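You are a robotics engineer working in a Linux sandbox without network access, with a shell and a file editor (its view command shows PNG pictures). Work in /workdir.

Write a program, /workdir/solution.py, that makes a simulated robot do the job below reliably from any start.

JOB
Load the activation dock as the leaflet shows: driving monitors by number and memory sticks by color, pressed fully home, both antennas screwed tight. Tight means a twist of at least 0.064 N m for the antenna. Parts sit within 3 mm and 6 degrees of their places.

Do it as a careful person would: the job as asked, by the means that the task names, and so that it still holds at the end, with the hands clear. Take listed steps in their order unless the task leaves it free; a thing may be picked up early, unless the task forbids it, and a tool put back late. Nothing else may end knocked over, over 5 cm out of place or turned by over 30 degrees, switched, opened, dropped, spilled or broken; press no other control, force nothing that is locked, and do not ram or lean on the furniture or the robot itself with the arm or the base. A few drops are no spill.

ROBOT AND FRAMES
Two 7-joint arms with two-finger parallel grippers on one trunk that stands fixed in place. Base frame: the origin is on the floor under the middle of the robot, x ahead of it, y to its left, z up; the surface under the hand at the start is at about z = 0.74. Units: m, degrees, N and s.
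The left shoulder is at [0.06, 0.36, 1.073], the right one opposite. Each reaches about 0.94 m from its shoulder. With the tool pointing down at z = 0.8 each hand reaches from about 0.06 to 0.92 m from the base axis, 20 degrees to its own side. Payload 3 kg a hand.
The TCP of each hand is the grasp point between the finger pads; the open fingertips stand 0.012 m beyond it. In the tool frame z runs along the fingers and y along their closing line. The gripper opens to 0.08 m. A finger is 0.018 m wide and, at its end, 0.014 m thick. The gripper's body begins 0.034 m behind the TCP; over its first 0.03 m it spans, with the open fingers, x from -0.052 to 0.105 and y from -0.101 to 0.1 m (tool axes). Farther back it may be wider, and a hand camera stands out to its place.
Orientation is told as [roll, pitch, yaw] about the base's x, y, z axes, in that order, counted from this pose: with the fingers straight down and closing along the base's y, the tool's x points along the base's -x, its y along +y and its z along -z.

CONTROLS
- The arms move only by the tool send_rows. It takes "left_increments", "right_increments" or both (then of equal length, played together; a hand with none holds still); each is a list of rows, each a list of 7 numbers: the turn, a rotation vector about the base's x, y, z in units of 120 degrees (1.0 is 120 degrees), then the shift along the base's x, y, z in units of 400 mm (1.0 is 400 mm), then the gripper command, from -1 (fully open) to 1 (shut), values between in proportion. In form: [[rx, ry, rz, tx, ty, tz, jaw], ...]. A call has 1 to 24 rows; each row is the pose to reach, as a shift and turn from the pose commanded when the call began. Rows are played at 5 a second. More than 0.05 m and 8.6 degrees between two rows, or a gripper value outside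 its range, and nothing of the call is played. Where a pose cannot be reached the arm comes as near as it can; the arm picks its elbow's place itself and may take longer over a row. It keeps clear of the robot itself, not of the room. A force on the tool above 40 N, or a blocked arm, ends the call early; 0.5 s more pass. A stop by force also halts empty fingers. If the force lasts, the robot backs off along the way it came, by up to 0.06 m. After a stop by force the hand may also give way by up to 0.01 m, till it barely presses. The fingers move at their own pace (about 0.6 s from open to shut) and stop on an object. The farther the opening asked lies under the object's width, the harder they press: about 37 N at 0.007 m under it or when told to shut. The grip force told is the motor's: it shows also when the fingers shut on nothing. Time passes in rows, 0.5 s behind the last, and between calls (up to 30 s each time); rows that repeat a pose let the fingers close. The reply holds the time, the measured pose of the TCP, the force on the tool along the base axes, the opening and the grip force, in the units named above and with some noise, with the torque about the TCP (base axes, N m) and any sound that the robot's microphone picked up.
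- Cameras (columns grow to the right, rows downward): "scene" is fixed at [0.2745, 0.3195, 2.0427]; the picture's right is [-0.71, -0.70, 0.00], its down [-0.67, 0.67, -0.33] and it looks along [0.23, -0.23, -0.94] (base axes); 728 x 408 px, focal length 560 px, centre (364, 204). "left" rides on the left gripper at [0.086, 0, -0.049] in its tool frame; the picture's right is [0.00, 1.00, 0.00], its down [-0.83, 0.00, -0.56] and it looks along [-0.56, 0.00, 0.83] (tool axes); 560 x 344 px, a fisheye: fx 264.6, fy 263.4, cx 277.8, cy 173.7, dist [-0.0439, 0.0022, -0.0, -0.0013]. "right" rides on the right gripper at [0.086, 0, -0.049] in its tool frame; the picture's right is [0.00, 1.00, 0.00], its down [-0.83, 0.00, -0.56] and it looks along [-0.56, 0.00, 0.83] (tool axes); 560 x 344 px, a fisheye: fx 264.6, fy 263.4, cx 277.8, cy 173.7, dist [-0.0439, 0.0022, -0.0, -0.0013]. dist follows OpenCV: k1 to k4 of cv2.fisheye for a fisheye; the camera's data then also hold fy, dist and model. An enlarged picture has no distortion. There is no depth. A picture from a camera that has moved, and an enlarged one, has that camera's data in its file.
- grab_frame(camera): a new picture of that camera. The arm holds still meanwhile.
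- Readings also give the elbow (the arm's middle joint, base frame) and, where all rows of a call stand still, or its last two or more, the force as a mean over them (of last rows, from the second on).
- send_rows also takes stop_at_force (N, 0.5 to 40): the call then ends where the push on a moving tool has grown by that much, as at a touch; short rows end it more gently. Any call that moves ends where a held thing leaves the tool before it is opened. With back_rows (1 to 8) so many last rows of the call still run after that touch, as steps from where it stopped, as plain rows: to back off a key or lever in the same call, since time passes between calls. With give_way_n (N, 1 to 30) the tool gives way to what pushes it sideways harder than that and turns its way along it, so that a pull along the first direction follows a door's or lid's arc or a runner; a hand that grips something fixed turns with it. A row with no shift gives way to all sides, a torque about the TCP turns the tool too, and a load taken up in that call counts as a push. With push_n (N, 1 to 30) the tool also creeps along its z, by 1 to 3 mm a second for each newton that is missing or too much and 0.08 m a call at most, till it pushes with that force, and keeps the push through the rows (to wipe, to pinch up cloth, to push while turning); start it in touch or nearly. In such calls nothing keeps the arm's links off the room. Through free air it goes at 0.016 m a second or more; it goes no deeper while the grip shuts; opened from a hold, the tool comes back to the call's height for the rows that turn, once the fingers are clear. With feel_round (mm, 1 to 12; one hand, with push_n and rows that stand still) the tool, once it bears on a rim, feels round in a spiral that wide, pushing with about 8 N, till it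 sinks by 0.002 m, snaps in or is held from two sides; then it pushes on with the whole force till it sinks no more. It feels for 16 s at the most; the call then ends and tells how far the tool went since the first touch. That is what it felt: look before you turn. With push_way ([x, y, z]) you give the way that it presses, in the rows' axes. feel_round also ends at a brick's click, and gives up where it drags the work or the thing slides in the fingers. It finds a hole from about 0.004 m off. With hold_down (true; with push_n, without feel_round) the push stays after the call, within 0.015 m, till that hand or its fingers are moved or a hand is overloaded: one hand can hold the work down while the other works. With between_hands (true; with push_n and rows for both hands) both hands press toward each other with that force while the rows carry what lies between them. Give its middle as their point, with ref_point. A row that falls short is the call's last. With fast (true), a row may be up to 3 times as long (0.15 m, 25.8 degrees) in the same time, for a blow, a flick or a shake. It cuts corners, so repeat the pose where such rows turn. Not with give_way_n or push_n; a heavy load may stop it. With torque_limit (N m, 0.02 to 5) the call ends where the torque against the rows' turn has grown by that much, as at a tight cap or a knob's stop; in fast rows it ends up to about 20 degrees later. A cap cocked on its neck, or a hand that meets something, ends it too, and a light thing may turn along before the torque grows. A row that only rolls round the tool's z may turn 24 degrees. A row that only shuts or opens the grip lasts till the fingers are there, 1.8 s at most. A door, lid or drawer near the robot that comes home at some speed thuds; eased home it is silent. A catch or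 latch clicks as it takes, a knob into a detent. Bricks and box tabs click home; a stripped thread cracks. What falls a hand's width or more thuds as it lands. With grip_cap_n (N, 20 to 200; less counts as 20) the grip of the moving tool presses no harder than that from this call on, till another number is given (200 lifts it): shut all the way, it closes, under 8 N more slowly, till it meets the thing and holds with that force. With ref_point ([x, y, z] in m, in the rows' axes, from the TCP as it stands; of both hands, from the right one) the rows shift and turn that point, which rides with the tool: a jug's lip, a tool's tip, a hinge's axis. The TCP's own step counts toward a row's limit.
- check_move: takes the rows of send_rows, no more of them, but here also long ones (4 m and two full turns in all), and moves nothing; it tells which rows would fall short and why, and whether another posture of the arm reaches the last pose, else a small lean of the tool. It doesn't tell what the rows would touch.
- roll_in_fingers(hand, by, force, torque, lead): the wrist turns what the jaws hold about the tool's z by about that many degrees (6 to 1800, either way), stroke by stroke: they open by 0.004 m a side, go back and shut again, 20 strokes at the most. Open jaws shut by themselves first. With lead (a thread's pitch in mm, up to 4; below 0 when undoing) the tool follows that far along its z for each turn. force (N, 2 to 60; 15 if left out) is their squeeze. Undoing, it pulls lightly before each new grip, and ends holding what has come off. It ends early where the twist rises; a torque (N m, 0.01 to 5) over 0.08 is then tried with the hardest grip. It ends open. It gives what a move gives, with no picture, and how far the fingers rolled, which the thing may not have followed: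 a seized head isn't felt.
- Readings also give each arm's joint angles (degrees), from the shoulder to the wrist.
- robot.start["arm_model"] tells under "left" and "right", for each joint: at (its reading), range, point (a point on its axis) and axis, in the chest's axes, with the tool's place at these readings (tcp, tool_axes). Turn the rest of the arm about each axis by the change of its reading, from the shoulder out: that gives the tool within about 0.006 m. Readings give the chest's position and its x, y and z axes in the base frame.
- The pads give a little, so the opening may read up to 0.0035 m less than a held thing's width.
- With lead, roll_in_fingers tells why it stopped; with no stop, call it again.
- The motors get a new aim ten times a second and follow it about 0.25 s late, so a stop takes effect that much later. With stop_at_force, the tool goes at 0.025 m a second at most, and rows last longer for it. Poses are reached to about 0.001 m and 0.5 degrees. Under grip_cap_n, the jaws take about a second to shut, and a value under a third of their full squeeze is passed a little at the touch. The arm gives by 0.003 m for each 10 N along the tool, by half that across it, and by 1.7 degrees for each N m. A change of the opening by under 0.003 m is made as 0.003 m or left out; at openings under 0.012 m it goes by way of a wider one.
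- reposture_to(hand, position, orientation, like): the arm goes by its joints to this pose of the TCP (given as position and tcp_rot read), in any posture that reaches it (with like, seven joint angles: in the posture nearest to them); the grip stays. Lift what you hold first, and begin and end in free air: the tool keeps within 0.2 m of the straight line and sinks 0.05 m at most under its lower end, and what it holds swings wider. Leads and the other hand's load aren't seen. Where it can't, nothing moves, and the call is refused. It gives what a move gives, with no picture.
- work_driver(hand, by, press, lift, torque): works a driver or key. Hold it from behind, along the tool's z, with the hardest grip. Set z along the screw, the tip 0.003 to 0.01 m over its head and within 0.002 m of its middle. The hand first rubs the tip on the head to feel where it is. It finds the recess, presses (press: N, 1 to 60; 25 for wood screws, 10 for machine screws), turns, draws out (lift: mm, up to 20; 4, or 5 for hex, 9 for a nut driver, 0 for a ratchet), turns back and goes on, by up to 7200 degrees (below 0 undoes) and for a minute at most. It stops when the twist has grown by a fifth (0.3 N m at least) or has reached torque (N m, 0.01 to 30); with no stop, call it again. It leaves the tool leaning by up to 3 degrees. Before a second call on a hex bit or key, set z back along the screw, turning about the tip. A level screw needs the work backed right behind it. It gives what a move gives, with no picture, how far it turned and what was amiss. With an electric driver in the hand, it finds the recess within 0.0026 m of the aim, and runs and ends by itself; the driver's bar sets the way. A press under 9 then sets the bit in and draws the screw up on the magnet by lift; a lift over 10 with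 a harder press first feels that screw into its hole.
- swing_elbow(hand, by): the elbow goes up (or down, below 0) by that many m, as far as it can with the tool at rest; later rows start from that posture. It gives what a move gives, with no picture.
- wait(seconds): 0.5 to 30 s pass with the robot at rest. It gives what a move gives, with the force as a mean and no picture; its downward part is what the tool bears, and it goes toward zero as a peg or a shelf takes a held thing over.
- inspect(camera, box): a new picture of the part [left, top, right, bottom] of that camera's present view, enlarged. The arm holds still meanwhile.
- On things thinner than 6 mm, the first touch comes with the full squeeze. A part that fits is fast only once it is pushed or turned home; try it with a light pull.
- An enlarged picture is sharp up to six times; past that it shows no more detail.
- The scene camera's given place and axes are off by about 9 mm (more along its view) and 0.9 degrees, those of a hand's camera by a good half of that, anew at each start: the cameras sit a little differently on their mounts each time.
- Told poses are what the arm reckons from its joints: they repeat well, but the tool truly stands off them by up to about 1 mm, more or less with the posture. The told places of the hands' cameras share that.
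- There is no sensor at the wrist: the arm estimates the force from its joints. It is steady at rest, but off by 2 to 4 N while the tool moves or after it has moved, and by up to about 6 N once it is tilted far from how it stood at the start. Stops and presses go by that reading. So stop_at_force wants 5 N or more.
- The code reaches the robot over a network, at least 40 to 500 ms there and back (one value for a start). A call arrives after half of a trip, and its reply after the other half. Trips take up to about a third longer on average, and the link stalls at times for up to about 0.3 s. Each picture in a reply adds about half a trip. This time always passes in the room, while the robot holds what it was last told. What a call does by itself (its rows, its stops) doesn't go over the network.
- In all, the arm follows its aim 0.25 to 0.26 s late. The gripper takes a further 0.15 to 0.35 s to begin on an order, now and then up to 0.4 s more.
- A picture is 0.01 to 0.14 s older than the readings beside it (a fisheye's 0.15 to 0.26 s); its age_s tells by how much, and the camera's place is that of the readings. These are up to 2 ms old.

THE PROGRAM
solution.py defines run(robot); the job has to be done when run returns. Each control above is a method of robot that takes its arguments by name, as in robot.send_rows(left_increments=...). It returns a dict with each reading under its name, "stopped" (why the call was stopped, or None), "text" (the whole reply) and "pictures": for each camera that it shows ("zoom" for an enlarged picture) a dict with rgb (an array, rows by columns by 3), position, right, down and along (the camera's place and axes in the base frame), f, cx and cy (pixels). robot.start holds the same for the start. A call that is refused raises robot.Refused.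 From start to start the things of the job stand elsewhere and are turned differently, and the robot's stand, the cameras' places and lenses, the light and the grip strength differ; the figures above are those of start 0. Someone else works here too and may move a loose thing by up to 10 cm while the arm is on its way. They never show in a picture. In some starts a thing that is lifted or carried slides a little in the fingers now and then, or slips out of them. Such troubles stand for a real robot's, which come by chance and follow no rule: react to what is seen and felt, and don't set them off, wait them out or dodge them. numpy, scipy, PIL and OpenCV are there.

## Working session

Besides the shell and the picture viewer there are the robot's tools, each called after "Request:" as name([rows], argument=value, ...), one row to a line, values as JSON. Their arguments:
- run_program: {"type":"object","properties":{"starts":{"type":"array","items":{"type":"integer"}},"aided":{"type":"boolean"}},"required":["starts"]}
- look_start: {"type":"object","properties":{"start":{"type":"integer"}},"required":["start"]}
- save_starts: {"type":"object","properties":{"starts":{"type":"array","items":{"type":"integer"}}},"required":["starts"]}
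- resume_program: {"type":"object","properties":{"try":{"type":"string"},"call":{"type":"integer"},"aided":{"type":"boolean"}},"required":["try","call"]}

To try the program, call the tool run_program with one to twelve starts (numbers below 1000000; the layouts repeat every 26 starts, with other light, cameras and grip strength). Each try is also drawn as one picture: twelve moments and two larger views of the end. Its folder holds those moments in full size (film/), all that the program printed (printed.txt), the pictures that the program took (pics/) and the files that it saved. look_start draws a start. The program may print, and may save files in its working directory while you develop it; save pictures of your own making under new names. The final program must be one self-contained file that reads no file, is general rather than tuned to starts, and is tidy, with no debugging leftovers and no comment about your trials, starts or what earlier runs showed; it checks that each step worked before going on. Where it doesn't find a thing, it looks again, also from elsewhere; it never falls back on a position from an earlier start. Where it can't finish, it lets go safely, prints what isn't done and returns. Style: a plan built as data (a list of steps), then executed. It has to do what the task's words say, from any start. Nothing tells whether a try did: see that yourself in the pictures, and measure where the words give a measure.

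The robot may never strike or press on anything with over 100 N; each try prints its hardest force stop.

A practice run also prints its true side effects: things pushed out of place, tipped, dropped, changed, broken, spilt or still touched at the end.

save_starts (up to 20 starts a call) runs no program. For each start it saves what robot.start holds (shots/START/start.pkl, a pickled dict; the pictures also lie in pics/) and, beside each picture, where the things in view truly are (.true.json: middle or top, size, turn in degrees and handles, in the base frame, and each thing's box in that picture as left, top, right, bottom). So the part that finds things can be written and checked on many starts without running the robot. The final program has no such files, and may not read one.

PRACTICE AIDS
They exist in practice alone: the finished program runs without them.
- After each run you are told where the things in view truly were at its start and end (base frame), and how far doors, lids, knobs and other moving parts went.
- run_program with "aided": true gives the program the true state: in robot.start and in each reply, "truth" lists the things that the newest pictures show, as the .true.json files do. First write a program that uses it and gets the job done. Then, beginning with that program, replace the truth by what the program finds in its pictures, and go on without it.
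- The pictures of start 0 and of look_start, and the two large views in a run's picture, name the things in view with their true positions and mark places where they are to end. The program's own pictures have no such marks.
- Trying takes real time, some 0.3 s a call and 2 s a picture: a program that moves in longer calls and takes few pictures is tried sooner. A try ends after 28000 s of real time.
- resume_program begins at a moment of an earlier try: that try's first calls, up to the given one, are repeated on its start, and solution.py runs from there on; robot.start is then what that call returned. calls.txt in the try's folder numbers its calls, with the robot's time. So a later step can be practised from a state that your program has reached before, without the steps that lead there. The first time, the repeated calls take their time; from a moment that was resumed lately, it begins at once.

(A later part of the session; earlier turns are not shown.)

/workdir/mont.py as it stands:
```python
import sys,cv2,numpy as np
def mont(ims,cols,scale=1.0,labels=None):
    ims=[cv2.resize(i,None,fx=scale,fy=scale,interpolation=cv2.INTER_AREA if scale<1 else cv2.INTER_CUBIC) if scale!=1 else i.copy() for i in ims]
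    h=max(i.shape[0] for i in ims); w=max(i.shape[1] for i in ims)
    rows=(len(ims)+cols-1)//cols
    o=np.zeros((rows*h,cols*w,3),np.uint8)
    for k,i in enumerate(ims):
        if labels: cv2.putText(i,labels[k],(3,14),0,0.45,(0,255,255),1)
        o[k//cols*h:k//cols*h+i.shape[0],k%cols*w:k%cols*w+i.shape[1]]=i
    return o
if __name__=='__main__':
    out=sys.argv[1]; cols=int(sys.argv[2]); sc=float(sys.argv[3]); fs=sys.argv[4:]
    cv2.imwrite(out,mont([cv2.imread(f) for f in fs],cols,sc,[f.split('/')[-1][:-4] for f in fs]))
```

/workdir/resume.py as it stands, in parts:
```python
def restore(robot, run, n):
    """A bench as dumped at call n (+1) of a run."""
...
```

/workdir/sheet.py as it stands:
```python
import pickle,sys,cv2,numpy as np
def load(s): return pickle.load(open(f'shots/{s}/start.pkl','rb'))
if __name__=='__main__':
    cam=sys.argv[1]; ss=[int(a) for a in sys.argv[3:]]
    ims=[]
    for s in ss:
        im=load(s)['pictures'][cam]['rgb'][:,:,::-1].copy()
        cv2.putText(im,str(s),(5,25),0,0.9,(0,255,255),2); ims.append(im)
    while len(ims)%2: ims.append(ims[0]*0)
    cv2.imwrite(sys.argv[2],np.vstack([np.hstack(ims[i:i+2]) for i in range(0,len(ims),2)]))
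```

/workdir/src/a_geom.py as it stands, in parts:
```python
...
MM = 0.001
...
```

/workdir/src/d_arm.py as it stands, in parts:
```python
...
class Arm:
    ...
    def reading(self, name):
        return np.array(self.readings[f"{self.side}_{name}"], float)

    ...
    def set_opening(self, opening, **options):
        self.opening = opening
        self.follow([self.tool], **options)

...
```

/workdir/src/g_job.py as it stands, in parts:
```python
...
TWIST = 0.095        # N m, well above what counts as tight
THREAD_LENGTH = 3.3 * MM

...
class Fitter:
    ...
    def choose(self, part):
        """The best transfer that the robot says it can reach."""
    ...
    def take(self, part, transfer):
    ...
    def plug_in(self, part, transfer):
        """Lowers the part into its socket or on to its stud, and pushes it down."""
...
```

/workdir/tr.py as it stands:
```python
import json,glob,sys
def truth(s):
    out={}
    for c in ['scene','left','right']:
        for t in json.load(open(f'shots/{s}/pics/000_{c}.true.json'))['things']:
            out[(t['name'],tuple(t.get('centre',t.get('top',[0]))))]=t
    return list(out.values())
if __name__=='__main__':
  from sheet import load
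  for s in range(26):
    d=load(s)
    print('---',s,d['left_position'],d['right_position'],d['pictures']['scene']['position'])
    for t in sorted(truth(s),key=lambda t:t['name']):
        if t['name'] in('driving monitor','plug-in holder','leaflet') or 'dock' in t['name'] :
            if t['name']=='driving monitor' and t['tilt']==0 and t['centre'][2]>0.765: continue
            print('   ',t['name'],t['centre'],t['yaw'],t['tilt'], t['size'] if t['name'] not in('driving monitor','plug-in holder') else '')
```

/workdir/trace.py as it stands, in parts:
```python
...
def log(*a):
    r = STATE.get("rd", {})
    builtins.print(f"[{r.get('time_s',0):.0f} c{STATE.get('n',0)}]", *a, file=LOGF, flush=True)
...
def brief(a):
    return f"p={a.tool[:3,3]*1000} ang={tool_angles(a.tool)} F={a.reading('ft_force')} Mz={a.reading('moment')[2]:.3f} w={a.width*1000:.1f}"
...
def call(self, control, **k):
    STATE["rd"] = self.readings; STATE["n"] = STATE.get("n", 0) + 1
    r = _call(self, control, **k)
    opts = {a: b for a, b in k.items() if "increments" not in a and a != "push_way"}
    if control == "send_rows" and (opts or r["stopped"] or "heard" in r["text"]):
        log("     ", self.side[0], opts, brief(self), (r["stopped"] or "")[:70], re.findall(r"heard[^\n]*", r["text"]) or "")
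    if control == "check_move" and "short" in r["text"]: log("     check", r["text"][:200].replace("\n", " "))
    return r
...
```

```bash
cd /workdir && cat trace.py resume.py body.py mk.sh; ls runs | tail -8; ls runs/019_start0 runs/018_start0 | head -60
```

```text
import time, re, pickle, traceback, builtins
np.set_printoptions(suppress=True, linewidth=200, precision=1)
LOGF = open("trace.txt", "w"); STATE = {}
def log(*a):
    r = STATE.get("rd", {})
    builtins.print(f"[{r.get('time_s',0):.0f} c{STATE.get('n',0)}]", *a, file=LOGF, flush=True)
def print(*a):
    log("PRINT", *a); builtins.print(*a)
def true_of(rd, frame, part):
    name = "driving monitor" if part.number else "antenna" if part.round else "memory stick"
    T = [t for t in rd.get("truth") or [] if t["name"] == name]
    if not T: return ""
    t = min(T, key=lambda t: np.linalg.norm(frame[:3, 3] - t["centre"]))
    return f"err={(frame[:3,3]-t['centre'])/MM} tilt={angle_between(frame[:3,2],Z):.1f}/{t['tilt']}"
def brief(a):
    return f"p={a.tool[:3,3]*1000} ang={tool_angles(a.tool)} F={a.reading('ft_force')} Mz={a.reading('moment')[2]:.3f} w={a.width*1000:.1f}"
_call = Arm.call
def call(self, control, **k):
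    STATE["rd"] = self.readings; STATE["n"] = STATE.get("n", 0) + 1
    r = _call(self, control, **k)
    opts = {a: b for a, b in k.items() if "increments" not in a and a != "push_way"}
    if control == "send_rows" and (opts or r["stopped"] or "heard" in r["text"]):
        log("     ", self.side[0], opts, brief(self), (r["stopped"] or "")[:70], re.findall(r"heard[^\n]*", r["text"]) or "")
    if control == "check_move" and "short" in r["text"]: log("     check", r["text"][:200].replace("\n", " "))
    return r
Arm.call = call
def wrap(cls, name, after):
    f = getattr(cls, name)
    def g(self, *a, **k):
        t0 = time.process_time(); r = f(self, *a, **k); log(name, after(self, r, *a, **k), "cpu%.0f" % (time.process_time() - t0)); return r
    setattr(cls, name, g)
def dump(b):
    pickle.dump(dict(dock=b.dock, fixtures=b.fixtures and [(f, len(s)) for f, s in b.fixtures], poses=[p.pose for p in b.parts], done=[p in b.done for p in b.parts], active=b.active and b.active.side,
        arms=[dict(white=a.white, mount=a.mount, shift=a.shift, offsets=a.offsets[-12:], opening=a.opening, lens=a.lens) for a in b.arms]), open(f"state_{STATE['n']}.pkl", "wb"))
wrap(Bench, "calibrate", lambda b, r: f"{b.dock[:3,3]*1000} {heading(b.dock[:3,0]):.1f} shift {b.arms[1].shift*1000}")
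wrap(Bench, "survey", lambda b, r, *a: f"fix{len(b.fixtures)} " + " ".join(f"{p.name[-9:]}:" + ("None" if p.pose is None else f"{(p.centre*1000).round().astype(int).tolist()}l{angle_between(p.pose[:3,2],Z):.0f}") for p in b.parts if p not in b.done))
wrap(Bench, "examine", lambda b, r, p: f"{p.name} {b.active.side[0]} a={r:.2f} {p.centre*1000} {true_of(b.active.readings,p.pose,p)} misfit={np.array(misfit(p))*(1000,1000,1)}" + (dump(b) or ""))
wrap(Fitter, "choose", lambda f, t, p: f"{t.arm.side[0]} c={t.cost:.1f} w={t.width*1000:.0f}/{t.opening*1000:.0f} pick={tool_angles(t.pick)[:2]} place={tool_angles(t.place)[:2]} goal={t.goal[:3,3]*1000} at={inverse(t.grip)[:3,3]*1000}")
_lg = Fitter.look_at_grip
def lg(self, p, t):
    g0 = t.grip; r = _lg(self, p, t); d = difference(t.grip, g0)
    log(f"  grip a={r:.2f} d={d[:3]*1000} {np.degrees(d[3:])} w={t.arm.width*1000:.1f}", true_of(t.arm.readings, t.arm.tool @ t.grip, p)); return r
Fitter.look_at_grip = lg
wrap(Fitter, "look_at_dock", lambda f, r, a, p: f"{(apply(r@inverse(f.bench.dock),p.home[:3,3])-p.home[:3,3])*1000}")
wrap(Arm, "ease", lambda a, r, rest: f"rest={rest:.1f} " + brief(a))
_run = run
def run(robot):
    try: _run(robot)
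    except Exception: log(traceback.format_exc()); raise
    log("END")

def restore(robot, run, n):
    """A bench as dumped at call n (+1) of a run."""
    st = pickle.load(open(f"/workdir/runs/{run}/state_{n}.pkl", "rb"))
    start = pickle.load(open("/workdir/shots/0/start.pkl", "rb"))
    if "lens" in st["arms"][0]: start = {**start, "pictures": {s: a.pop("lens") for s, a in zip(("left", "right"), st["arms"])}}
    class Fake: pass
    fake = Fake(); fake.start = start
    plan = make_plan(); b = Bench(fake, [p for p, _ in plan]); b.robot = robot
    for a, d in zip(b.arms, st["arms"]): a.robot = robot; a.__dict__.update(d)
    b.dock = st["dock"]; b.active = {a.side: a for a in b.arms}.get(st["active"])
    b.fixtures = [(f, DOCK_SHAPE + DOCK_PRINT if i == 0 else LEAFLET_SHAPE if i == 1 else HOLDER_SHAPE) for i, (f, _) in enumerate(st["fixtures"])]
    for (p, (x, y)), f, d in zip(plan, st["poses"], st["done"]):
        p.pose = f; p.home = b.dock @ pose((x * MM, y * MM, p.seat))
        if d: b.done.add(p)
    STATE["n"] = n + 1
    b.arms[0].call("wait", seconds=0.5)
    return b, Fitter(b)
def mz(a,n=4):
    v=[]
    for _ in range(n): a.call("wait",seconds=0.5); v.append(a.reading("moment")[2])
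    return np.array(v)
def tr(a,p):
    a.snap(); T=[t for t in a.readings["truth"] if t["name"]=="antenna"]; t=min(T,key=lambda t:np.linalg.norm(p.centre-t["centre"])); return t["centre"][2],t["yaw"]
def run(robot):
    b,f=restore(robot,"018_start0",799)
    for p in (b.parts[9],b.parts[8]):
        arm,r=f.strokes(p); lift=0.05*Z
        b.travel(arm,shifted(r[0],lift)); arm.set_opening(0.026); arm.lower(r[0]); log("start",tr(arm,p))
        for k in range(5):
            arm.set_opening(0); m0=mz(arm); g=arm.reading("grasp_force")
            arm.follow(r[1:]); m1=mz(arm)
            arm.set_opening(0.026); m2=mz(arm)
            log(p.name,k,"shut",m0.round(2).tolist(),"turned",m1.round(2).tolist(),"open",m2.round(2).tolist(),"diff %.3f"%(m1.mean()-m2.mean()),tr(arm,p),g)
            arm.move(r[0]); arm.settle(r[0])
        arm.move(shifted(arm.tool,lift)); b.examine(p)
#!/bin/bash
# mk.sh [extra files] : library + experiments
cat src/*.py $@ > solution.py
python -m py_compile solution.py && python -m pyflakes solution.py 2>/dev/null | head
017_start40
017_start43
017_start46
017_start47
017_start51
018_start0
018_start13
019_start0
runs/018_start0:
calls.txt
film
film.png
pics
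printed.txt
solution.py
state_103.pkl
state_107.pkl
state_131.pkl
state_152.pkl
state_180.pkl
state_185.pkl
state_209.pkl
state_240.pkl
state_244.pkl
state_265.pkl
state_303.pkl
state_333.pkl
state_337.pkl
state_363.pkl
state_367.pkl
state_397.pkl
state_401.pkl
state_41.pkl
state_431.pkl
state_445.pkl
state_457.pkl
state_470.pkl
state_482.pkl
state_495.pkl
state_508.pkl
state_512.pkl
state_540.pkl
state_544.pkl
state_572.pkl
state_595.pkl
state_647.pkl
state_670.pkl
state_674.pkl
state_717.pkl
state_746.pkl
state_77.pkl
state_799.pkl
trace.txt

runs/019_start0:
calls.txt
film
film.png
pics
printed.txt
solution.py
state_1024.pkl
state_910.pkl
trace.txt
```

```bash
cd /workdir && grep -l roll_in runs/*/calls.txt; for d in $(grep -l roll_in runs/*/calls.txt); do dd=$(dirname $d); echo == $dd; grep roll_in $d | cut -c1-200; grep -n -i -E "roll|twist" $dd/printed.txt | cut -c1-420 | head -12; done
```

```text
runs/012_start5/calls.txt
runs/013_start5/calls.txt
runs/014_start5/calls.txt
== runs/012_start5
53 118.4 s roll_in_fingers
55 173.5 s roll_in_fingers
57 199.6 s roll_in_fingers
9:roll: t=118.4 p=[676.53 223.67 825.05] ang=[-179.9    0.3   -0.7] F=[-0.2 -0.9  0.9] M=[0.26, 0.0, -0.15] w=20.9 g=0.0 stop=None
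10:    TEXT fingers rolled: 720.0 | strokes: 5
12:roll: t=173.5 p=[676.43 223.57 823.51] ang=[-179.8    0.6   -0.2] F=[1.2 0.1 1.4] M=[0.09, 0.15, -0.14] w=20.7 g=0.1 stop=None
13:    TEXT fingers rolled: 720.0 | strokes: 5
15:roll: t=199.6 p=[676.53 223.58 823.21] ang=[-162.4    0.5    0.1] F=[-0.4 -0.3  1.1] M=[0.22, 0.09, -0.02] w=20.1 g=0.0 stop=the twist at the wrist rose to the torque asked for
16:    TEXT fingers rolled: 198.0 | strokes: 3 | stopped: the twist at the wrist rose to the torque asked for
== runs/013_start5
53 118.4 s roll_in_fingers
55 173.5 s roll_in_fingers
57 199.6 s roll_in_fingers
58 211.6 s roll_in_fingers
60 223.9 s roll_in_fingers
62 236.3 s roll_in_fingers
64 253.5 s roll_in_fingers
66 276.1 s roll_in_fingers
68 291.9 s roll_in_fingers
70 313.0 s roll_in_fingers
72 327.3 s roll_in_fingers
1:roll 0.075: t=211.6 p=[676.36 223.35 823.07] ang=[-169.2    0.6   -0. ] F=[ 1.4 -0.2  0.7] M=[-0.01, 0.24, -0.16] w=21.1 g=0.0 stop=the twist at the wrist rose to the torque asked for
2:    TEXT fingers rolled: 3.0 | strokes: 2 | stopped: the twist at the wrist rose to the torque asked for
4:roll 0.075: t=223.9 p=[676.17 223.25 823.06] ang=[-172.8    0.5   -0.1] F=[ 1.5 -0.1  1.3] M=[0.11, 0.37, -0.14] w=21.1 g=0.1 stop=the twist at the wrist rose to the torque asked for
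5:    TEXT fingers rolled: 2.0 | strokes: 2 | stopped: the twist at the wrist rose to the torque asked for
7:roll 0.1: t=236.3 p=[675.67 223.67 823.17] ang=[177.2   0.6  -0.1] F=[-0.1 -1.2  0.8] M=[0.15, 0.06, -0.03] w=20.7 g=0.1 stop=the twist at the wrist rose to the torque asked for
8:    TEXT fingers rolled: 2.0 | strokes: 2 | stopped: the twist at the wrist rose to the torque asked for
10:roll 0.13: t=253.5 p=[676.27 224.08 824.07] ang=[147.3   0.6  -0.5] F=[ 2.8 -1.7 -0.3] M=[0.29, 0.31, -0.05] w=20.1 g=0.0 stop=None
11:    TEXT fingers rolled: 90.0 | strokes: 2
13:roll 0.16: t=276.1 p=[676.86 223.46 824.84] ang=[176.9   1.1  -0.3] F=[ 0.7 -0.6 -0.2] M=[0.17, 0.19, -0.09] w=21.1 g=0.0 stop=None
14:    TEXT fingers rolled: 90.0 | strokes: 2
16:roll 0.2: t=291.9 p=[676.75 223.87 825.33] ang=[147.3   1.1  -0.7] F=[ 0.8 -1.8  0.9] M=[0.24, 0.02, -0.12] w=20.1 g=0.1 stop=None
17:    TEXT fingers rolled: 90.0 | strokes: 2
== runs/014_start5
53 118.4 s roll_in_fingers
55 173.5 s roll_in_fingers
11:fingers rolled: 720.0
```

```bash
cd /workdir && cat docks.json | head -c 1500; echo; cat t14.py; cat dev.py; cat data.py
```

```text
{"0": [0.6859999999999997, 0.08599999999999963, 1], "1": [0.7119999999999997, -0.0600000000000005, 1], "2": [0.6779999999999997, 0.0519999999999996, -1], "3": [0.7679999999999998, 0.0479999999999996, 1], "4": [0.6319999999999997, 0.03799999999999959, 0], "5": [0.6219999999999997, 0.09599999999999964, 0], "6": [0.6339999999999997, 0.0499999999999996, 1], "7": [0.7159999999999997, 0.023999999999999577, 1], "8": [0.6859999999999997, 0.08599999999999963, 1], "9": [0.7259999999999998, 0.09399999999999964, -1], "10": [0.7379999999999998, -0.008000000000000451, 0], "11": [0.6839999999999997, 0.043999999999999595, 0], "12": [0.7879999999999998, 0.12999999999999967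, -1], "13": [0.6399999999999997, -0.004000000000000448, 1], "14": [0.6699999999999997, -0.04000000000000048, 0], "15": [0.6239999999999997, 0.04199999999999959, 0], "16": [0.7299999999999998, 0.0039999999999995595, 1], "17": [0.6859999999999997, 0.04199999999999959, 1], "18": [0.6319999999999997, 0.0459999999999996, 0], "19": [0.7259999999999998, -0.04400000000000048, 0], "20": [0.7239999999999998, -0.010000000000000453, 1], "21": [0.6879999999999997, 0.007999999999999563, 1], "22": [0.7239999999999998, -0.056000000000000494, -1], "23": [0.7719999999999998, 0.03999999999999959, 0], "24": [0.7339999999999998, 0.09599999999999964, 0], "25": [0.6339999999999997, 0.02799999999999958, 0]}
from dev import *
from tr import truth
from sheet import load
import json
DK=json.load(open('docks.json'))
class Fake: pass
r=Fake(); r.start=load(0); arms=[Arm(r,s,dict(r.start)) for s in('left','right')]
def scene(s,sgn):
    T=truth(s); dock=flat_pose(*DK[str(s)][:2],0.774,-90)
    fixed=[(dock,DOCK_SHAPE+NEIGHBOUR_SHAPE)]; parts=[]
    for t in T:
        f=flat_pose(*t['centre'],t['yaw']) if 'centre' in t else None
        if t['name']=='plug-in holder': fixed.append((f,HOLDER_SHAPE))
        if t['name']=='leaflet': fixed.append((f@pose((0,-0.0965,-0.133)),LEAFLET_SHAPE))
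    M=sorted([t for t in T if t['name']=='driving monitor'],key=lambda t:-t['tilt']+sgn*t['centre'][0])
    for i,t in enumerate(M):
        p=monitor(i+1,'red'); p.pose=flat_pose(*t['centre'],t['yaw'])@pose(rotation=turn(X,sgn*t['tilt'])); k=(i*sgn+(sgn<0)*5)%6+1
        p.home=dock@pose((*np.array(SOCKETS[k])*MM,p.seat)); parts.append(p)
    for t in T:
        left=t.get('centre',[0,0])[1]>dock[1,3]
        if t['name']=='memory stick':
            p=stick('pink' if left else 'purple'); p.home=dock@pose((*np.array(PORTS['pink' if left else 'purple'])*MM,p.seat)); p.pose=flat_pose(*t['centre'],t['yaw']); parts.append(p)
    for t in T:
        left=t.get('centre',[0,0])[1]>dock[1,3]
        if t['name']=='antenna':
            p=antenna('antenna'); p.home=dock@pose((*np.array(STUDS['left' if left else 'right'])*MM,p.seat)); p.pose=flat_pose(*t['centre'],t['yaw']); parts.append(p)
    return dock,fixed,parts
if __name__=='__main__':
  sgn=int(sys.argv[1])
  for s in (map(int,sys.argv[2:]) if len(sys.argv)>2 else range(26)):
    dock,fixed,parts=scene(s,sgn); out=[]; t0=time.time()
    for p in parts:
        o=[]
        for k in range(4):
            rel=Relief(fixed+[(q.pose,q.shape) for q in parts if q is not p])
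            R=routes(p,p.home,arms,rel,dock)
            if not R: o.append('NONE'); break
            t=R[0]; place=t.goal@inverse(t.grip); a,b=tool_angles(t.pick)[1],tool_angles(place)[1]
            o.append(f"{t.arm.side[0]}{t.cost:.1f}"+(f"({a:.0f},{b:.0f})" if abs(a)+abs(b)>1 else '')); p.pose=t.goal
            if np.linalg.norm(t.goal[:3,3]-p.home[:3,3])<1e-4: break
        p.pose=p.home; out.append(p.name[0]+':'+'>'.join(o))
    print(s,*out,'%.0fs'%(time.time()-t0),flush=True)
import glob,pickle,sys,time,os
for f in sorted(glob.glob('/workdir/src/*.py')): exec(open(f).read())
from mont import mont
np.set_printoptions(suppress=True,linewidth=200,precision=2)
def overlay(view,items,scale=1,raw=True):
    im=np.ascontiguousarray(np.clip(view.image*190,0,255).astype(np.uint8)[:,:,::-1])
    if scale!=1: im=cv2.resize(im,None,fx=scale,fy=scale,interpolation=cv2.INTER_CUBIC)
    for frame,pieces in items:
        for p in pieces:
            pts,_=p.outline(apply(inverse(frame),view.eye),0.7*MM)
            for q in view.pixels(apply(frame,pts)):
                if abs(q).max()<5000: cv2.circle(im,tuple(int(round(c)) for c in (q+0.5)*scale-0.5),0,(0,255,255) if p.colour!='black' else (255,255,0),-1)
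    return im
from dev import *
import json
STARTS=[26,29,38,47,51,27,35,40,43,46,33,36]
def get(n):
    L=pickle.load(open(f'/workdir/runs/017_start{n}/log.pkl','rb'))
    f=f'/workdir/v/cal_{n}.pkl'
    if not os.path.exists(f):
        C={}
        for s in('left','right'):
            V=[View(l['lens']) for l in L if l['tag']=='dock' and l['side']==s]; F=[View(l['lens']) for l in L if l['tag']=='pads' and l['side']==s][0]
            d,v=spot_dock(V); d,_=fit([v],DOCK_EDGES,d,springs([FREE,FREE,3,300,300,FREE]),(6,3,2)); w=dock_white(v,d)
            D,m,ag=calibrate(V,F,d,w); C[s]=dict(dock=D,mount=m,white=w,ag=ag)
        pickle.dump(C,open(f,'wb'))
    C=pickle.load(open(f,'rb'))
    for l in L[1:]:
        c=C[l['side']]; l['view']=View(l['lens'],l['width']); l['view'].adjust(c['white'],c['mount'],(C['left']['dock']-c['dock'])[:3,3])
    tr={}
    for l in L:
        for t in l['truth'] or []: tr[(t['name'],tuple(np.round(t['centre'],2)))]=t
    return L,C,list(tr.values())
if __name__=='__main__':
  for n in STARTS:
    L,C,tr=get(n); out=[n]
    for s in C:
        a=[l['view'] for l in L if l['tag']=='dock' and l['side']==s][0]; b=[l['view'] for l in L if l['tag']=='dock2' and l['side']==s][0]
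        d=difference(fit([a],DOCK_EDGES,C[s]['dock'],ON_A_LEVEL,(2,1.2))[0],fit([b],DOCK_EDGES,C[s]['dock'],ON_A_LEVEL,(2,1.2))[0])[:2]/MM
        out+=[(C[s]['dock'][:3,3]*1000).round(1),round(heading(C[s]['dock'][:3,0]),1),round(C[s]['ag'],2),d]
    lf=[t for t in tr if t['name']=='leaflet']
    print(*out,[(np.round(np.array(t['centre'])-C['left']['dock'][:3,3],3)[:2].tolist(),t['yaw']) for t in lf],L[1]['lens']['age_s'])
  L,C,tr=get(46)
  cv2.imwrite('v/m.png',mont([l['lens']['rgb'][:,:,::-1] for l in L if l['tag']=='wide'],3))
```

```bash
cd /workdir && head -42 runs/018_start13/trace.txt | cut -c1-260; sed -n 136,146p runs/018_start13/calls.txt; ls runs/018_start13/pics | sed -n 30,75p | tr '\n' ' '
```

```text
[45 c37] calibrate [632.9  -5.3 774. ] -90.0 shift [ 0.9 -0.4  0.1] cpu1
[45 c37] survey fix4 monitor 1:[491, -202, 751]l90 monitor 2:[811, 230, 751]l90 monitor 3:[750, -285, 767]l3 monitor 4:[476, 101, 760]l1 monitor 5:[601, 232, 767]l1 monitor 6:[688, -264, 767]l1 ple stick:[636, -304, 772]l1 ink stick:[569, 290, 772]l1 t antenna
[82 c41] examine monitor 1 r a=0.89 [ 491.2 -202.5  751.8] err=[ 0.2 -0.5 -0.2] tilt=90.0/90 misfit=[319.3 -30.2 111.7] cpu1
[82 c42]      check right hand would fall short: row 11, 12, 13, 14, 15 (row 11: joint 7 at its end (1 is at the shoulder); short by 0.003 m and 74.0 degrees; another posture of the arm reaches the last pose)
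[82 c43] choose r c=4.4 w=46/60 pick=[ 75. -28.] place=[120.  62.] goal=[462.9 -45.3 760. ] at=[-0.   6.  14.5] cpu0
[94 c50]       r {'stop_at_force': 7.0} p=[ 488.  -214.7  758. ] ang=[ 75.1 -28.    0.4] F=[ 0.8 -0.4  0.3] Mz=0.160 w=60.2  
[101 c54]   grip a=1.00 d=[ 0.6 -0.  -0.1] [ 0.1  0.2 -0.1] w=46.1 err=[ 0.4 -0.1 -0.8] tilt=0.1/0
[104 c57]       r {'stop_at_force': 7.0} p=[460.  -40.1 773.2] ang=[119.3  61.9  -1. ] F=[1.2 0.7 2.6] Mz=-0.240 w=46.1  
[117 c64] examine monitor 1 r a=0.85 [463.3 -45.2 759.9] err=[ 0.3 -0.2 -0.1] tilt=0.0/0 misfit=[230.5 -22.1 120. ] cpu1
[117 c65]      check left hand would fall short: row 6, 7, 8, 9, 10, 11, 12, 13, 14, 15, 16, 17, 18 (row 6: the arm would meet the other arm; short by 0.063 m and 3.0 degrees; another posture of the arm reaches the last p
[117 c66]      check left hand would fall short: row 6, 7, 8, 9, 10, 11, 12, 13, 14, 15, 16, 17, 18 (row 6: the arm would meet the other arm; short by 0.007 m and 1.0 degrees; another posture of the arm reaches the last p
[117 c67] choose r c=0.6 w=24/38 pick=[-150.    0.] place=[90.  0.] goal=[665.9  64.8 782. ] at=[0.  0.  8.5] cpu0
[125 c73]       r {'stop_at_force': 7.0} p=[463.4 -45.2 767.5] ang=[-149.9    0.     0.2] F=[ 2.  -1.2 -0.2] Mz=0.040 w=38.4  
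[130 c76]       r {} p=[511.9 -18.1 817.4] ang=[-178.6   -0.1    0.2] F=[-1.2  0.  -1.3] Mz=0.040 w=0.0 stopped in row 6 (right hand): the held thing left the tool; the comma 
[130 c76] PRINT the right arm fell short by 175 mm and 91 degrees (stopped in row 6 (right hand): the held thing left the tool; the commanded pose is now the measured one)
[179 c106] survey fix4 monitor 1:[449, -56, 762]l89 monitor 2:[812, 230, 751]l90 monitor 3:[751, -286, 767]l6 monitor 4:[476, 102, 759]l0 monitor 5:[601, 232, 767]l0 monitor 6:[688, -264, 767]l0 ple stick:[636, -304, 772]l1 ink stick:[569, 290, 772]l2 t antenn
[217 c110] examine monitor 1 l a=0.91 [449.1 -56.6 763.6] err=[ 0.1 -0.6  0.6] tilt=90.0/90 misfit=[248.4 -18.4 152.5] cpu1
[217 c111] choose l c=3.1 w=24/38 pick=[-129.3   52. ] place=[-90. -38.] goal=[442.9 -65.3 760. ] at=[ 3.  -0.  14.5] cpu0
[227 c115]       l {'stop_at_force': 7.0} p=[439.8 -67.3 767. ] ang=[-129.3   52.    -0.1] F=[ 0.9 -0.3 -0.2] Mz=0.390 w=38.1  
[234 c119]   grip a=0.89 d=[-1.3  0.   0.1] [-0. -0.  0.] w=24.0 err=[ 0.  -0.8  0.5] tilt=0.1/0
[238 c124]       l {'stop_at_force': 7.0} p=[442.5 -61.8 774.2] ang=[-90.1 -37.9  -0.2] F=[-0.2  1.7  0.5] Mz=0.180 w=24.0  
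[252 c131] examine monitor 1 l a=0.90 [442.5 -65.7 760.4] err=[-0.5 -0.7  0.4] tilt=0.0/0 misfit=[258.7 -21.6 179.8] cpu1
[252 c132] choose l c=0.6 w=46/60 pick=[179.8   0. ] place=[0. 0.] goal=[665.9  64.8 782. ] at=[ 0.  -0.   8.5] cpu0
[263 c139]       l {'stop_at_force': 7.0} p=[442.2 -66.3 768.9] ang=[179.6   0.3   0.2] F=[-1.6 -2.9 -0.3] Mz=0.220 w=60.2  
[268 c142]       l {} p=[479.9 -43.6 816.6] ang=[-150.     0.1    0. ] F=[-2.2  0.   0.7] Mz=0.210 w=19.5 stopped in row 6 (left hand): the held thing left the tool; the comman 
[268 c142] PRINT the left arm fell short by 215 mm and 150 degrees (stopped in row 6 (left hand): the held thing left the tool; the commanded pose is now the measured one)
[269 c143]       l {} p=[479.6 -43.4 817.2] ang=[-150.2    0.2    0. ] F=[-2.  -0.7  1.1] Mz=0.170 w=28.2  ['heard: thud, thud, thud']
[315 c172] survey fix4 monitor 1:None monitor 2:[812, 230, 751]l90 monitor 3:[750, -285, 767]l0 monitor 4:[476, 102, 759]l0 monitor 5:[601, 233, 767]l5 monitor 6:[688, -264, 767]l0 ple stick:[636, -304, 772]l2 ink stick:[568, 290, 772]l1 t antenna:[638, 285, 7
[315 c172] PRINT the monitor 1 was not found
[390 c201] survey fix4 monitor 1:None monitor 2:[812, 230, 751]l90 monitor 3:[751, -285, 768]l7 monitor 4:[476, 102, 759]l2 monitor 5:[601, 232, 767]l5 monitor 6:[688, -264, 767]l2 ple stick:[637, -304, 772]l1 ink stick:[569, 290, 772]l0 t antenna:[639, 284, 7
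[390 c201] PRINT the monitor 1 was not found
[464 c230] survey fix4 monitor 1:None monitor 2:[812, 230, 751]l90 monitor 3:[750, -285, 767]l0 monitor 4:None monitor 5:[601, 232, 767]l0 monitor 6:[688, -264, 767]l0 ple stick:[636, -304, 772]l1 ink stick:[569, 290, 772]l1 t antenna:[639, 284, 774]l0 t anten
[464 c230] PRINT the monitor 1 was not found
[538 c259] survey fix4 monitor 1:None monitor 2:[811, 230, 752]l90 monitor 3:[751, -285, 768]l6 monitor 4:[476, 102, 760]l0 monitor 5:[601, 232, 768]l0 monitor 6:[688, -264, 767]l0 ple stick:[637, -304, 772]l0 ink stick:[569, 289, 772]l1 t antenna:[638, 284, 7
[538 c259] PRINT the monitor 1 was not found
[612 c288] survey fix4 monitor 1:None monitor 2:[812, 231, 751]l90 monitor 3:[751, -285, 768]l6 monitor 4:[476, 102, 760]l2 monitor 5:[601, 232, 768]l3 monitor 6:[689, -264, 767]l3 ple stick:[637, -304, 772]l1 ink stick:[569, 289, 772]l1 t antenna:[639, 284, 7
[612 c288] PRINT the monitor 1 was not found
[687 c317] survey fix4 monitor 1:None monitor 2:[812, 230, 751]l90 monitor 3:[750, -285, 767]l0 monitor 4:[476, 102, 760]l2 monitor 5:[601, 232, 767]l3 monitor 6:[688, -264, 768]l0 ple stick:[637, -304, 772]l0 ink stick:[569, 290, 771]l1 t antenna:[639, 284, 7
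[687 c317] PRINT the monitor 1 was not found
[761 c346] survey fix4 monitor 1:None monitor 2:[812, 230, 751]l90 monitor 3:[750, -285, 768]l0 monitor 4:[476, 102, 760]l2 monitor 5:[601, 232, 767]l0 monitor 6:[688, -264, 768]l0 ple stick:[637, -304, 773]l0 ink stick:[569, 290, 772]l0 t antenna:[639, 284, 7
[761 c346] PRINT the monitor 1 was not found
[835 c375] survey fix4 monitor 1:None monitor 2:[812, 230, 752]l90 monitor 3:[750, -286, 767]l0 monitor 4:[476, 102, 760]l0 monitor 5:[601, 232, 767]l5 monitor 6:[688, -264, 767]l0 ple stick:[637, -304, 772]l0 ink stick:[569, 290, 772]l1 t antenna:[639, 284, 7
136 258.6 s send_rows
137 259.3 s send_rows
138 260.1 s send_rows
139 260.9 s send_rows
140 262.7 s send_rows
141 264.4 s send_rows
142 265.8 s send_rows
143 267.5 s send_rows
144 268.7 s send_rows
145 269.9 s send_rows
146 275.4 s send_rows
028_right.png 030_right.json 030_right.png 031_zoom.json 031_zoom.png 032_zoom.json 032_zoom.png 035_right.json 035_right.png 036_zoom.json 036_zoom.png 038_right.json 038_right.png 039_zoom.json 039_zoom.png 042_right.json 042_right.png 044_right.json 044_right.png 047_zoom.json 047_zoom.png 049_zoom.json 049_zoom.png 054_zoom.json 054_zoom.png 066_zoom.json 066_zoom.png 075_zoom.json 075_zoom.png 078_zoom.json 078_zoom.png 083_zoom.json 083_zoom.png 099_right.json 099_right.png 101_right.json 101_right.png 104_right.json 104_right.png 106_right.json 106_right.png 108_right.json 108_right.png 111_right.json 111_right.png 116_left.json 
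```

```bash
cd /workdir && grep -v -E "check|survey" runs/018_start0/trace.txt | awk -F'[c\\]]' '{n=$2+0} n>=340 && n<=600' | sed -e "s/'push_n'/push/; s/{'stop_at_force': 7.0}/low/; s/ Mz=[-0-9.]*//; s/cpu[0-9]*//" | cut -c1-190
```

```text
[619 c343]       l low p=[631.8 324.7 776.9] ang=[-83.3   0.2   0. ] F=[0.3 0.3 2.3] w=37.8  
[626 c347]   grip a=0.81 d=[-0.9 -0.1  1.4] [-0.1  2.9  0. ] w=24.0 err=[-0.3  0.  -1.2] tilt=2.6/1
[626 c348] look_at_dock [-0.2  0.1  0.3] 
[632 c353]       l low p=[649.7  96.8 797.2] ang=[-89.9  -2.5   0.1] F=[ 2.7 -1.1 -5.9] w=24.0 stopped in row 1 (left hand): the force on the tool changed by as much 
[634 c354]       l {push: 18} p=[649.8  96.9 792.4] ang=[-89.9  -3.3   0.2] F=[-4.8  2.3 16.7] w=24.0  ['heard: snap']
[636 c356] ease rest=-0.6 p=[649.8  96.9 792.4] ang=[-89.9  -3.3   0.2] F=[ 2.  -1.4  3.1] w=24.0 
[649 c363] examine monitor 5 l a=0.92 [649.8  96.4 784.1] err=[-0.2  0.4  1.1] tilt=2.9/3 misfit=[0.9 2.1 2.9] 
[658 c367] examine monitor 6 l a=1.00 [ 577.4 -138.3  768.7] err=[-0.6  0.7  0.7] tilt=0.0/0 misfit=[179.  -13.3  25.7] 
[658 c369] choose l c=0.1 w=24/38 pick=[-64.3   0. ] place=[-90.1  -0. ] goal=[649.7  25.4 782. ] at=[0.  0.  8.5] 
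[670 c376]       l low p=[ 577.3 -138.3  776.8] ang=[-64.5  -0.4   0. ] F=[ 0.2 -0.3  0.3] w=38.4  
[675 c380]   grip a=0.88 d=[-0.7 -0.1  0.1] [-0.1  0.6  0.1] w=24.0 err=[0.1 0.6 0.7] tilt=0.7/1
[675 c381] look_at_dock [-0.2  0.1  0.1] 
[682 c386]       l low p=[649.6  25.7 795.9] ang=[-90.   -0.4   0. ] F=[ 1.5  0.8 -2.7] w=24.0 stopped in row 1 (left hand): the force on the tool changed by as much 
[684 c387]       l {push: 18} p=[649.7  25.6 790.8] ang=[-90.   -0.5   0.1] F=[-3.9  2.8 16.6] w=24.0  ['heard: snap']
[687 c390] ease rest=-0.2 p=[649.7  25.6 790.8] ang=[-90.   -0.5   0.1] F=[ 3.3 -2.9  0.2] w=24.0 
[700 c397] examine monitor 6 l a=0.83 [649.7  25.3 782.8] err=[-0.3  0.3  0.8] tilt=0.0/0 misfit=[0.1 0.8 0. ] 
[710 c401] examine purple stick l a=0.88 [ 569.6 -203.   773.6] err=[-0.4  1.   0.6] tilt=0.0/0 misfit=[433.9 -13.4  26.7] 
[710 c402] choose l c=0.6 w=9/23 pick=[-63.4  -8. ] place=[-90.1  -8. ] goal=[649.9 223.4 787. ] at=[-0.  0. 12.] 
[723 c409]       l low p=[ 569.3 -203.   784.6] ang=[-64.2  -8.1  -0.2] F=[0.8 0.5 1.7] w=23.0  
[730 c413]   grip a=0.94 d=[-1.5 -0.   0. ] [ 0.   4.9 -0. ] w=9.0 err=[-0.4 -0.5 -0. ] tilt=4.9/0
[730 c414] look_at_dock [-0.  0.  0.] 
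[736 c419]       l low p=[649.4 226.5 808. ] ang=[-90.2 -12.9   0.4] F=[ 0.6  0.8 -0.9] w=9.0 stopped in row 1 (left hand): the force on the tool changed by as much 
[739 c420]       l {push: 18} p=[649.7 226.5 803.9] ang=[-90.2 -12.9   0.3] F=[-5.4  3.1 16.8] w=9.0  
[742 c421]       l {push: 24} p=[650.4 226.5 803.8] ang=[-90.  -12.8   0. ] F=[-8.   2.3 23.5] w=9.0  
[744 c422]       l {push: 30} p=[650.5 226.4 803.6] ang=[-90.  -12.7   0.1] F=[-8.8  3.8 29.6] w=9.0  
[746 c424] ease rest=0.0 p=[650.3 226.4 803.6] ang=[-90.  -12.8   0.2] F=[0.6 2.3 3.4] w=9.0 
[760 c431] examine purple stick l a=0.68 [649.4 225.2 792.6] err=[-0.6  0.2  0.6] tilt=5.6/5 misfit=[1.8 5.6 5.7] 
[771 c435]       l low p=[650.5 226.3 829.7] ang=[180.    0.    0.1] F=[0.5 0.6 6.2] w=0.0  
[774 c436]       l {push: 22} p=[651.5 224.7 829. ] ang=[-180.     0.2    0.4] F=[-3.1 -0.4 22. ] w=0.0  
[777 c437]       l {push: 30} p=[652.2 224.3 828.7] ang=[-179.9    0.3    0.3] F=[-5.4  0.9 31.5] w=0.0  
[779 c438]       l {} p=[652.8 223.8 828. ] ang=[-179.9    0.2    0.2] F=[0.5 1.9 7.6] w=9.0 stopped in row 6 (left hand): the force on the tool passed its limit a 
[780 c439] ease rest=1.2 p=[652.6 223.8 828.9] ang=[-179.9    0.2    0.2] F=[1.3 1.3 0.7] w=0.0 
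[790 c445] examine purple stick l a=0.82 [650.6 222.1 791.4] err=[-0.4  0.1  0.4] tilt=3.5/4 misfit=[1.5 4.4 3.5] 
[798 c448]       l low p=[651.1 221.  828.3] ang=[180.   -0.1  -0.1] F=[0.8 0.1 2.4] w=0.0 stopped in row 1 (left hand): the force on the tool changed by as much 
[800 c449]       l {push: 22} p=[652.1 221.  827.7] ang=[-180.    -0.1   -0.4] F=[-5.9  2.6 22.7] w=0.0  
[803 c450]       l {push: 30} p=[652.1 221.  827.6] ang=[-179.9   -0.    -0.5] F=[-9.1  3.7 31.6] w=0.0  
[805 c451]       l {} p=[653.2 222.2 827.5] ang=[-179.9   -0.1   -0.7] F=[-0.2  1.3  4.1] w=0.0 stopped in row 6 (left hand): the force on the tool passed its limit a 
[805 c451] ease rest=0.4 p=[653.2 222.2 827.5] ang=[-179.9   -0.1   -0.7] F=[-0.2  1.3  4.1] w=0.0 
[815 c457] examine purple stick l a=0.80 [650.6 222.2 790.9] err=[-0.4  0.2  0.9] tilt=3.4/3 misfit=[1.4 3.9 3.4] 
[823 c460]       l low p=[651.5 221.8 827.6] ang=[-179.9   -0.2   -0.2] F=[0.1 2.4 5.9] w=0.0  
[825 c461]       l {push: 22} p=[651.9 221.8 827.2] ang=[-179.9   -0.1   -0.4] F=[-5.   4.6 21.9] w=0.0  
[828 c462]       l {push: 30} p=[651.9 221.7 827.1] ang=[-179.9   -0.1   -0.6] F=[-7.8  6.1 31.1] w=0.0  
[830 c463]       l {} p=[652.9 222.3 827.1] ang=[-179.9   -0.1   -0.7] F=[-1.9  2.5  7.8] w=0.0 stopped in row 6 (left hand): the force on the tool passed its limit a 
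[831 c464] ease rest=1.9 p=[652.3 221.9 827.7] ang=[-179.9   -0.1   -0.6] F=[0.1 1.2 1.1] w=0.0 
[841 c470] examine purple stick l a=0.82 [650.3 222.9 790.5] err=[-0.7  0.9  0.5] tilt=2.0/2 misfit=[0.7 3.5 2. ] 
[849 c473]       l low p=[651.6 223.4 827.1] ang=[180.    0.   -0.4] F=[0.9 2.  1.4] w=0.0 stopped in row 1 (left hand): the force on the tool changed by as much 
[852 c474]       l {push: 22} p=[652.6 222.3 827.1] ang=[180.    0.1  -0.7] F=[-3.3  5.4 22.5] w=0.0  
[854 c475]       l {push: 30} p=[652.6 222.  827. ] ang=[180.    0.1  -0.7] F=[-4.9  4.4 28.7] w=0.0  
[856 c476]       l {} p=[653.2 222.2 826.6] ang=[179.9   0.   -0.8] F=[-1.9  0.7  5.4] w=9.6 stopped in row 7 (left hand): the force on the tool passed its limit a 
[856 c476] ease rest=1.5 p=[653.2 222.2 826.6] ang=[179.9   0.   -0.8] F=[-1.9  0.7  5.4] w=9.6 
[866 c482] examine purple stick l a=0.80 [650.6 222.7 790.2] err=[-0.4  0.7  1.2] tilt=2.4/2 misfit=[1.  3.2 2.4] 
[874 c485]       l low p=[651.4 222.4 827. ] ang=[179.9   0.1   0.1] F=[-0.5  0.6  4.1] w=0.0  
[876 c486]       l {push: 22} p=[651.9 222.3 826.6] ang=[179.9  -0.3  -0.3] F=[-6.6  5.2 22.2] w=0.0  
[879 c487]       l {push: 30} p=[651.9 222.  826.5] ang=[179.9  -0.4  -0.4] F=[-10.7   5.3  29.1] w=0.0  
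[881 c488]       l {} p=[653.1 222.1 826.3] ang=[179.9  -0.4  -0.6] F=[-1.2  1.3  6.2] w=0.0 stopped in row 6 (left hand): the force on the tool passed its limit a 
[882 c489] ease rest=0.2 p=[652.9 221.8 826.9] ang=[179.9  -0.4  -0.5] F=[0.  0.6 1.5] w=0.0 
[892 c495] examine purple stick l a=0.76 [650.9 223.  790.2] err=[-0.1  0.   1.2] tilt=2.2/2 misfit=[1.  3.2 2.2] 
[900 c498]       l low p=[651.8 222.6 826.4] ang=[179.6   0.    0.3] F=[1.1 0.4 3.6] w=0.0  
[902 c499]       l {push: 22} p=[652.7 222.6 826.3] ang=[179.6   0.2  -0.1] F=[-4.1  1.7 21.7] w=0.0  
[905 c500]       l {push: 30} p=[652.4 222.5 824.2] ang=[179.6   0.1  -0.2] F=[-9.2  5.5 29.7] w=0.0  ['heard: snap']
[907 c502] ease rest=1.4 p=[652.2 222.6 824.3] ang=[179.6   0.1   0. ] F=[-1.1  1.6  4.9] w=0.0 
[917 c508] examine purple stick l a=0.58 [650.9 222.8 787.7] err=[-0.1 -0.2  0.7] tilt=0.0/2 misfit=[1.2 0.7 0.2] 
[926 c512] examine pink stick l a=1.00 [590.5 375.4 773.8] err=[-0.5  0.4  0.8] tilt=0.0/0 misfit=[412.2 -13.2   5.9] 
[926 c513] choose l c=0.4 w=9/23 pick=[-84.2   0. ] place=[-90.1   0. ] goal=[649.6 -32.6 787. ] at=[ 0. -0. 12.] 
[935 c517]       l low p=[590.3 374.3 785.5] ang=[-84.1  -0.2  -0.3] F=[0.2 1.9 2.1] w=23.0  
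[942 c521]   grip a=1.00 d=[ 0.8 -0.   0.3] [-0.   0.2 -0. ] w=9.0 err=[-0.2  0.5  0.3] tilt=0.3/1
[942 c522] look_at_dock [ 0.3 -0.2  0.1] 
[948 c527]       l low p=[650.  -34.  807.8] ang=[-90.1  -0.5  -0.2] F=[0.2 0.6 0.4] w=9.0 stopped in row 1 (left hand): the force on the tool changed by as much 
[951 c528]       l {push: 18} p=[650.3 -34.1 804.3] ang=[-90.1  -0.5  -0.1] F=[-4.5  5.4 18.7] w=9.0  
[954 c529]       l {push: 24} p=[650.6 -34.2 804.1] ang=[-90.1  -0.5  -0.1] F=[-5.5  6.4 22.6] w=9.0  
[956 c530]       l {push: 30} p=[650.6 -34.  799.7] ang=[-90.1  -0.5  -0.1] F=[-9.2  8.9 29.9] w=9.0  ['heard: snap']
[959 c533] ease rest=1.0 p=[650.3 -34.  799.7] ang=[-90.1  -0.4  -0.2] F=[ 1.6 -0.1  3.5] w=9.0 
[970 c540] examine pink stick l a=0.80 [650.  -33.1 787.5] err=[-0.  -0.1  0.5] tilt=0.0/1 misfit=[0.7 0.5 0.1] 
[980 c544] examine left antenna l a=0.86 [660.5 383.6 778.4] err=[0.5 0.6 0.4] tilt=0.0/0 misfit=[173.5 -28.6   0. ] 
[980 c545] choose l c=0.0 w=13/27 pick=[-64.1   0. ] place=[-70.1   0. ] goal=[726.9 223.3 807. ] at=[-0.  0.  2.] 
[991 c552]       l low p=[660.4 383.2 780.9] ang=[-64.4  -0.1   0.2] F=[ 1.1 -0.1  2.5] w=27.5  
[997 c556]   grip a=0.94 d=[ 0.1 -0.   0.7] [-0.2  0.2 -0. ] w=13.1 err=[-0.6  0.1 -0.1] tilt=0.4/0
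[997 c557] look_at_dock [-0.  0.  0.] 
[1003 c562]       l low p=[727.  222.9 816.6] ang=[-70.2   0.1  -0.3] F=[-0.6  0.7 -0.6] w=12.8 stopped in row 1 (left hand): the force on the tool changed by as much 
[1010 c563]       l {push: 10, 'feel_round': 4} p=[725.4 222.3 813.6] ang=[-70.   -0.3   0.4] F=[1.4 2.2 1. ] w=12.8 stopped in row 10 (left hand): it sank and bears again, or is held fro 
[1013 c564]       l {push: 6} p=[726.1 221.8 813.6] ang=[-70.   -0.4   0.5] F=[0.5 2.4 5.8] w=12.8  
[1014 c565] ease rest=-0.3 p=[725.8 222.1 813.6] ang=[-70.   -0.3   0.4] F=[1.4 1.7 3.6] w=12.8 
[1027 c572] examine left antenna l a=0.74 [725.6 223.8 811.5] err=[-0.4  0.8  0.5] tilt=0.0/0 misfit=[1.4 4.5 0. ] 
[1038 c578]       l low p=[725.8 223.8 818.5] ang=[40.1 -0.2  0.3] F=[-0.9  1.3  2.3] w=25.6  
[1041 c580]       l {push: 5, 'torque_limit': 0.095} p=[725.8 223.4 818.6] ang=[31.1  0.2  0.2] F=[-0.4  2.1  2.7] w=12.2 stopped in row 3 (left hand): the torque grew by the amount asked; t
[1041 c580] ease rest=2.7 p=[725.8 223.4 818.6] ang=[31.1  0.2  0.2] F=[-0.4  2.1  2.7] w=12.2 
[1046 c584]       l {'torque_limit': 0.095} p=[725.8 223.4 818.6] ang=[26.4  0.   0.1] F=[-0.3  1.6  1.8] w=12.2 stopped in row 3 (left hand): the torque grew by the amount asked; the 
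[1051 c588]       l {'torque_limit': 0.095} p=[726.  223.5 818.8] ang=[30.6  0.  -0.1] F=[1.  0.7 1.2] w=12.2 stopped in row 3 (left hand): the torque grew by the amount asked; the 
[1063 c595] examine left antenna l a=0.86 [725.8 223.6 811.5] err=[-0.2  0.6  0.5] tilt=0.0/0 misfit=[1.1 4.5 0. ] 
[1073 c598]       l low p=[725.7 223.9 818.3] ang=[39.9 -0.2  0.1] F=[-0.8  2.9  2.7] w=25.9  
[1076 c600]       l {push: 5, 'torque_limit': 0.095} p=[725.9 223.6 818.4] ang=[36.3  0.   0. ] F=[ 0.1 -0.5  2.5] w=12.2 stopped in row 2 (left hand): the torque grew by the amount asked; t
[1076 c600] ease rest=2.3 p=[725.9 223.6 818.4] ang=[36.3  0.   0. ] F=[ 0.1 -0.5  2.5] w=12.2 
```

```bash
cd /workdir && python - <<'E'
import re
s=open('src/g_job.py').read()
s=s.replace("""        arm.set_opening(0)
        if abs(arm.width - transfer.width + 1.5 * MM) > 3.5 * MM:""","""        arm.set_opening(transfer.width - SQUEEZE)
        if abs(arm.width - transfer.width) > 2 * MM or arm.reading("grasp_force") < 8:""")
s=s.replace("THREAD_LENGTH = 3.3 * MM","SQUEEZE = 2.5 * MM")
open('src/g_job.py','w').write(s)
E
cat > body.py <<'E'
def run(robot):
    b,f=restore(robot,"018_start13",131)
    p=b.parts[0]; t=f.choose(p); f.take(p,t); a=t.arm; log("grip",brief(a),a.reading("grasp_force"))
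    try: f.plug_in(p,t)
    except Trouble as e: log(e, a.reading("grasp_force"))
    a.call("wait",seconds=2); log(a.readings["text"][-200:])
E
./mk.sh trace.py resume.py body.py
```

```text
(no output)
```

Request:
resume_program(try="018_start13", call=132, aided=true)

```text
start 13: the program ran to its end; ended at 271 s after 13 calls; force stops 0; side effects: none; picture: runs/020_start13/film.png
truly, at the start (base frame, m): driving monitor middle [0.491, -0.202, 0.752], turned -15.0 degrees; driving monitor middle [0.812, 0.23, 0.752], turned -44.0 degrees; driving monitor middle [0.749, -0.285, 0.768], turned -109.0 degrees; driving monitor middle [0.477, 0.102, 0.76], turned -8.0 degrees; driving monitor middle [0.6, 0.232, 0.768], turned -93.0 degrees; driving monitor middle [0.688, -0.264, 0.768], turned -109.0 degrees; memory stick middle [0.636, -0.304, 0.773], turned -109.0 degrees; memory stick middle [0.568, 0.289, 0.773], turned -93.0 degrees; antenna middle [0.702, -0.327, 0.778], turned -109.0 degrees; antenna middle [0.638, 0.285, 0.778], turned -93.0 degrees; display sign middle [0.51, -0.495, 0.76], turned -96.0 degrees; umbrella canopy middle [0.66, -0.48, 0.768], turned -90.0 degrees; plug-in holder middle [0.602, 0.254, 0.75], turned -93.0 degrees; plug-in holder middle [0.68, -0.284, 0.75], turned -109.0 degrees; foot ring middle [0.47, -0.635, 0.745], turned -90.0 degrees
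truly, at the end (base frame, m): driving monitor middle [0.494, -0.054, 0.752], turned 121.0 degrees; driving monitor middle [0.812, 0.23, 0.752], turned -44.0 degrees; driving monitor middle [0.749, -0.285, 0.768], turned -109.0 degrees; driving monitor middle [0.477, 0.102, 0.76], turned -8.0 degrees; driving monitor middle [0.6, 0.232, 0.768], turned -93.0 degrees; driving monitor middle [0.688, -0.264, 0.768], turned -109.0 degrees; memory stick middle [0.636, -0.304, 0.773], turned -109.0 degrees; memory stick middle [0.568, 0.289, 0.773], turned -93.0 degrees; antenna middle [0.702, -0.327, 0.778], turned -109.0 degrees; antenna middle [0.638, 0.285, 0.778], turned -93.0 degrees; display sign middle [0.51, -0.495, 0.76], turned -96.0 degrees; foot ring middle [0.47, -0.635, 0.745], turned -90.0 degrees; plug-in holder middle [0.68, -0.284, 0.75], turned -109.0 degrees; plug-in holder middle [0.602, 0.254, 0.75], turned -93.0 degrees; umbrella canopy middle [0.66, -0.48, 0.768], turned -90.0 degrees; display base middle [0.62, -0.695, 0.759], turned -90.0 degrees
```

```bash
cd /workdir && cut -c1-250 runs/020_start13/trace.txt
```

```text
[253 c134] choose l c=0.6 w=46/60 pick=[179.8   0. ] place=[0. 0.] goal=[665.9  64.8 782. ] at=[ 0.  -0.   8.5] cpu0
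[264 c141]       l {'stop_at_force': 7.0} p=[442.1 -65.6 768.5] ang=[179.6  -0.2   0.3] F=[-1.4 -2.4  1. ] Mz=0.320 w=60.2  
[266 c143] grip p=[442.6 -65.7 787. ] ang=[179.6  -0.2   0.3] F=[-1.7 -1.   0.8] Mz=0.230 w=46.1 19.4
[268 c144]       l {} p=[479.8 -43.8 816.8] ang=[-150.    -0.1    0.1] F=[-0.5 -1.1  0.3] Mz=0.190 w=43.2 stopped in row 6 (left hand): the held thing left the tool; the comman 
[268 c144] the left arm fell short by 215 mm and 150 degrees (stopped in row 6 (left hand): the held thing left the tool; the commanded pose is now the measured one) 0.0
[271 c145] oint angles: [-22.4, -25.1, 1.2, 152.5, 0.5, 52.3, -21.8]
right_elbow: [0.0061, -0.3361, 1.394]
chest position: [0.0001, -0.0002, 1.073]
chest axes: [[1.0, 0.0, 0.0], [0.0, 1.0, 0.0], [0.0, 0.0, 1.0]]
```

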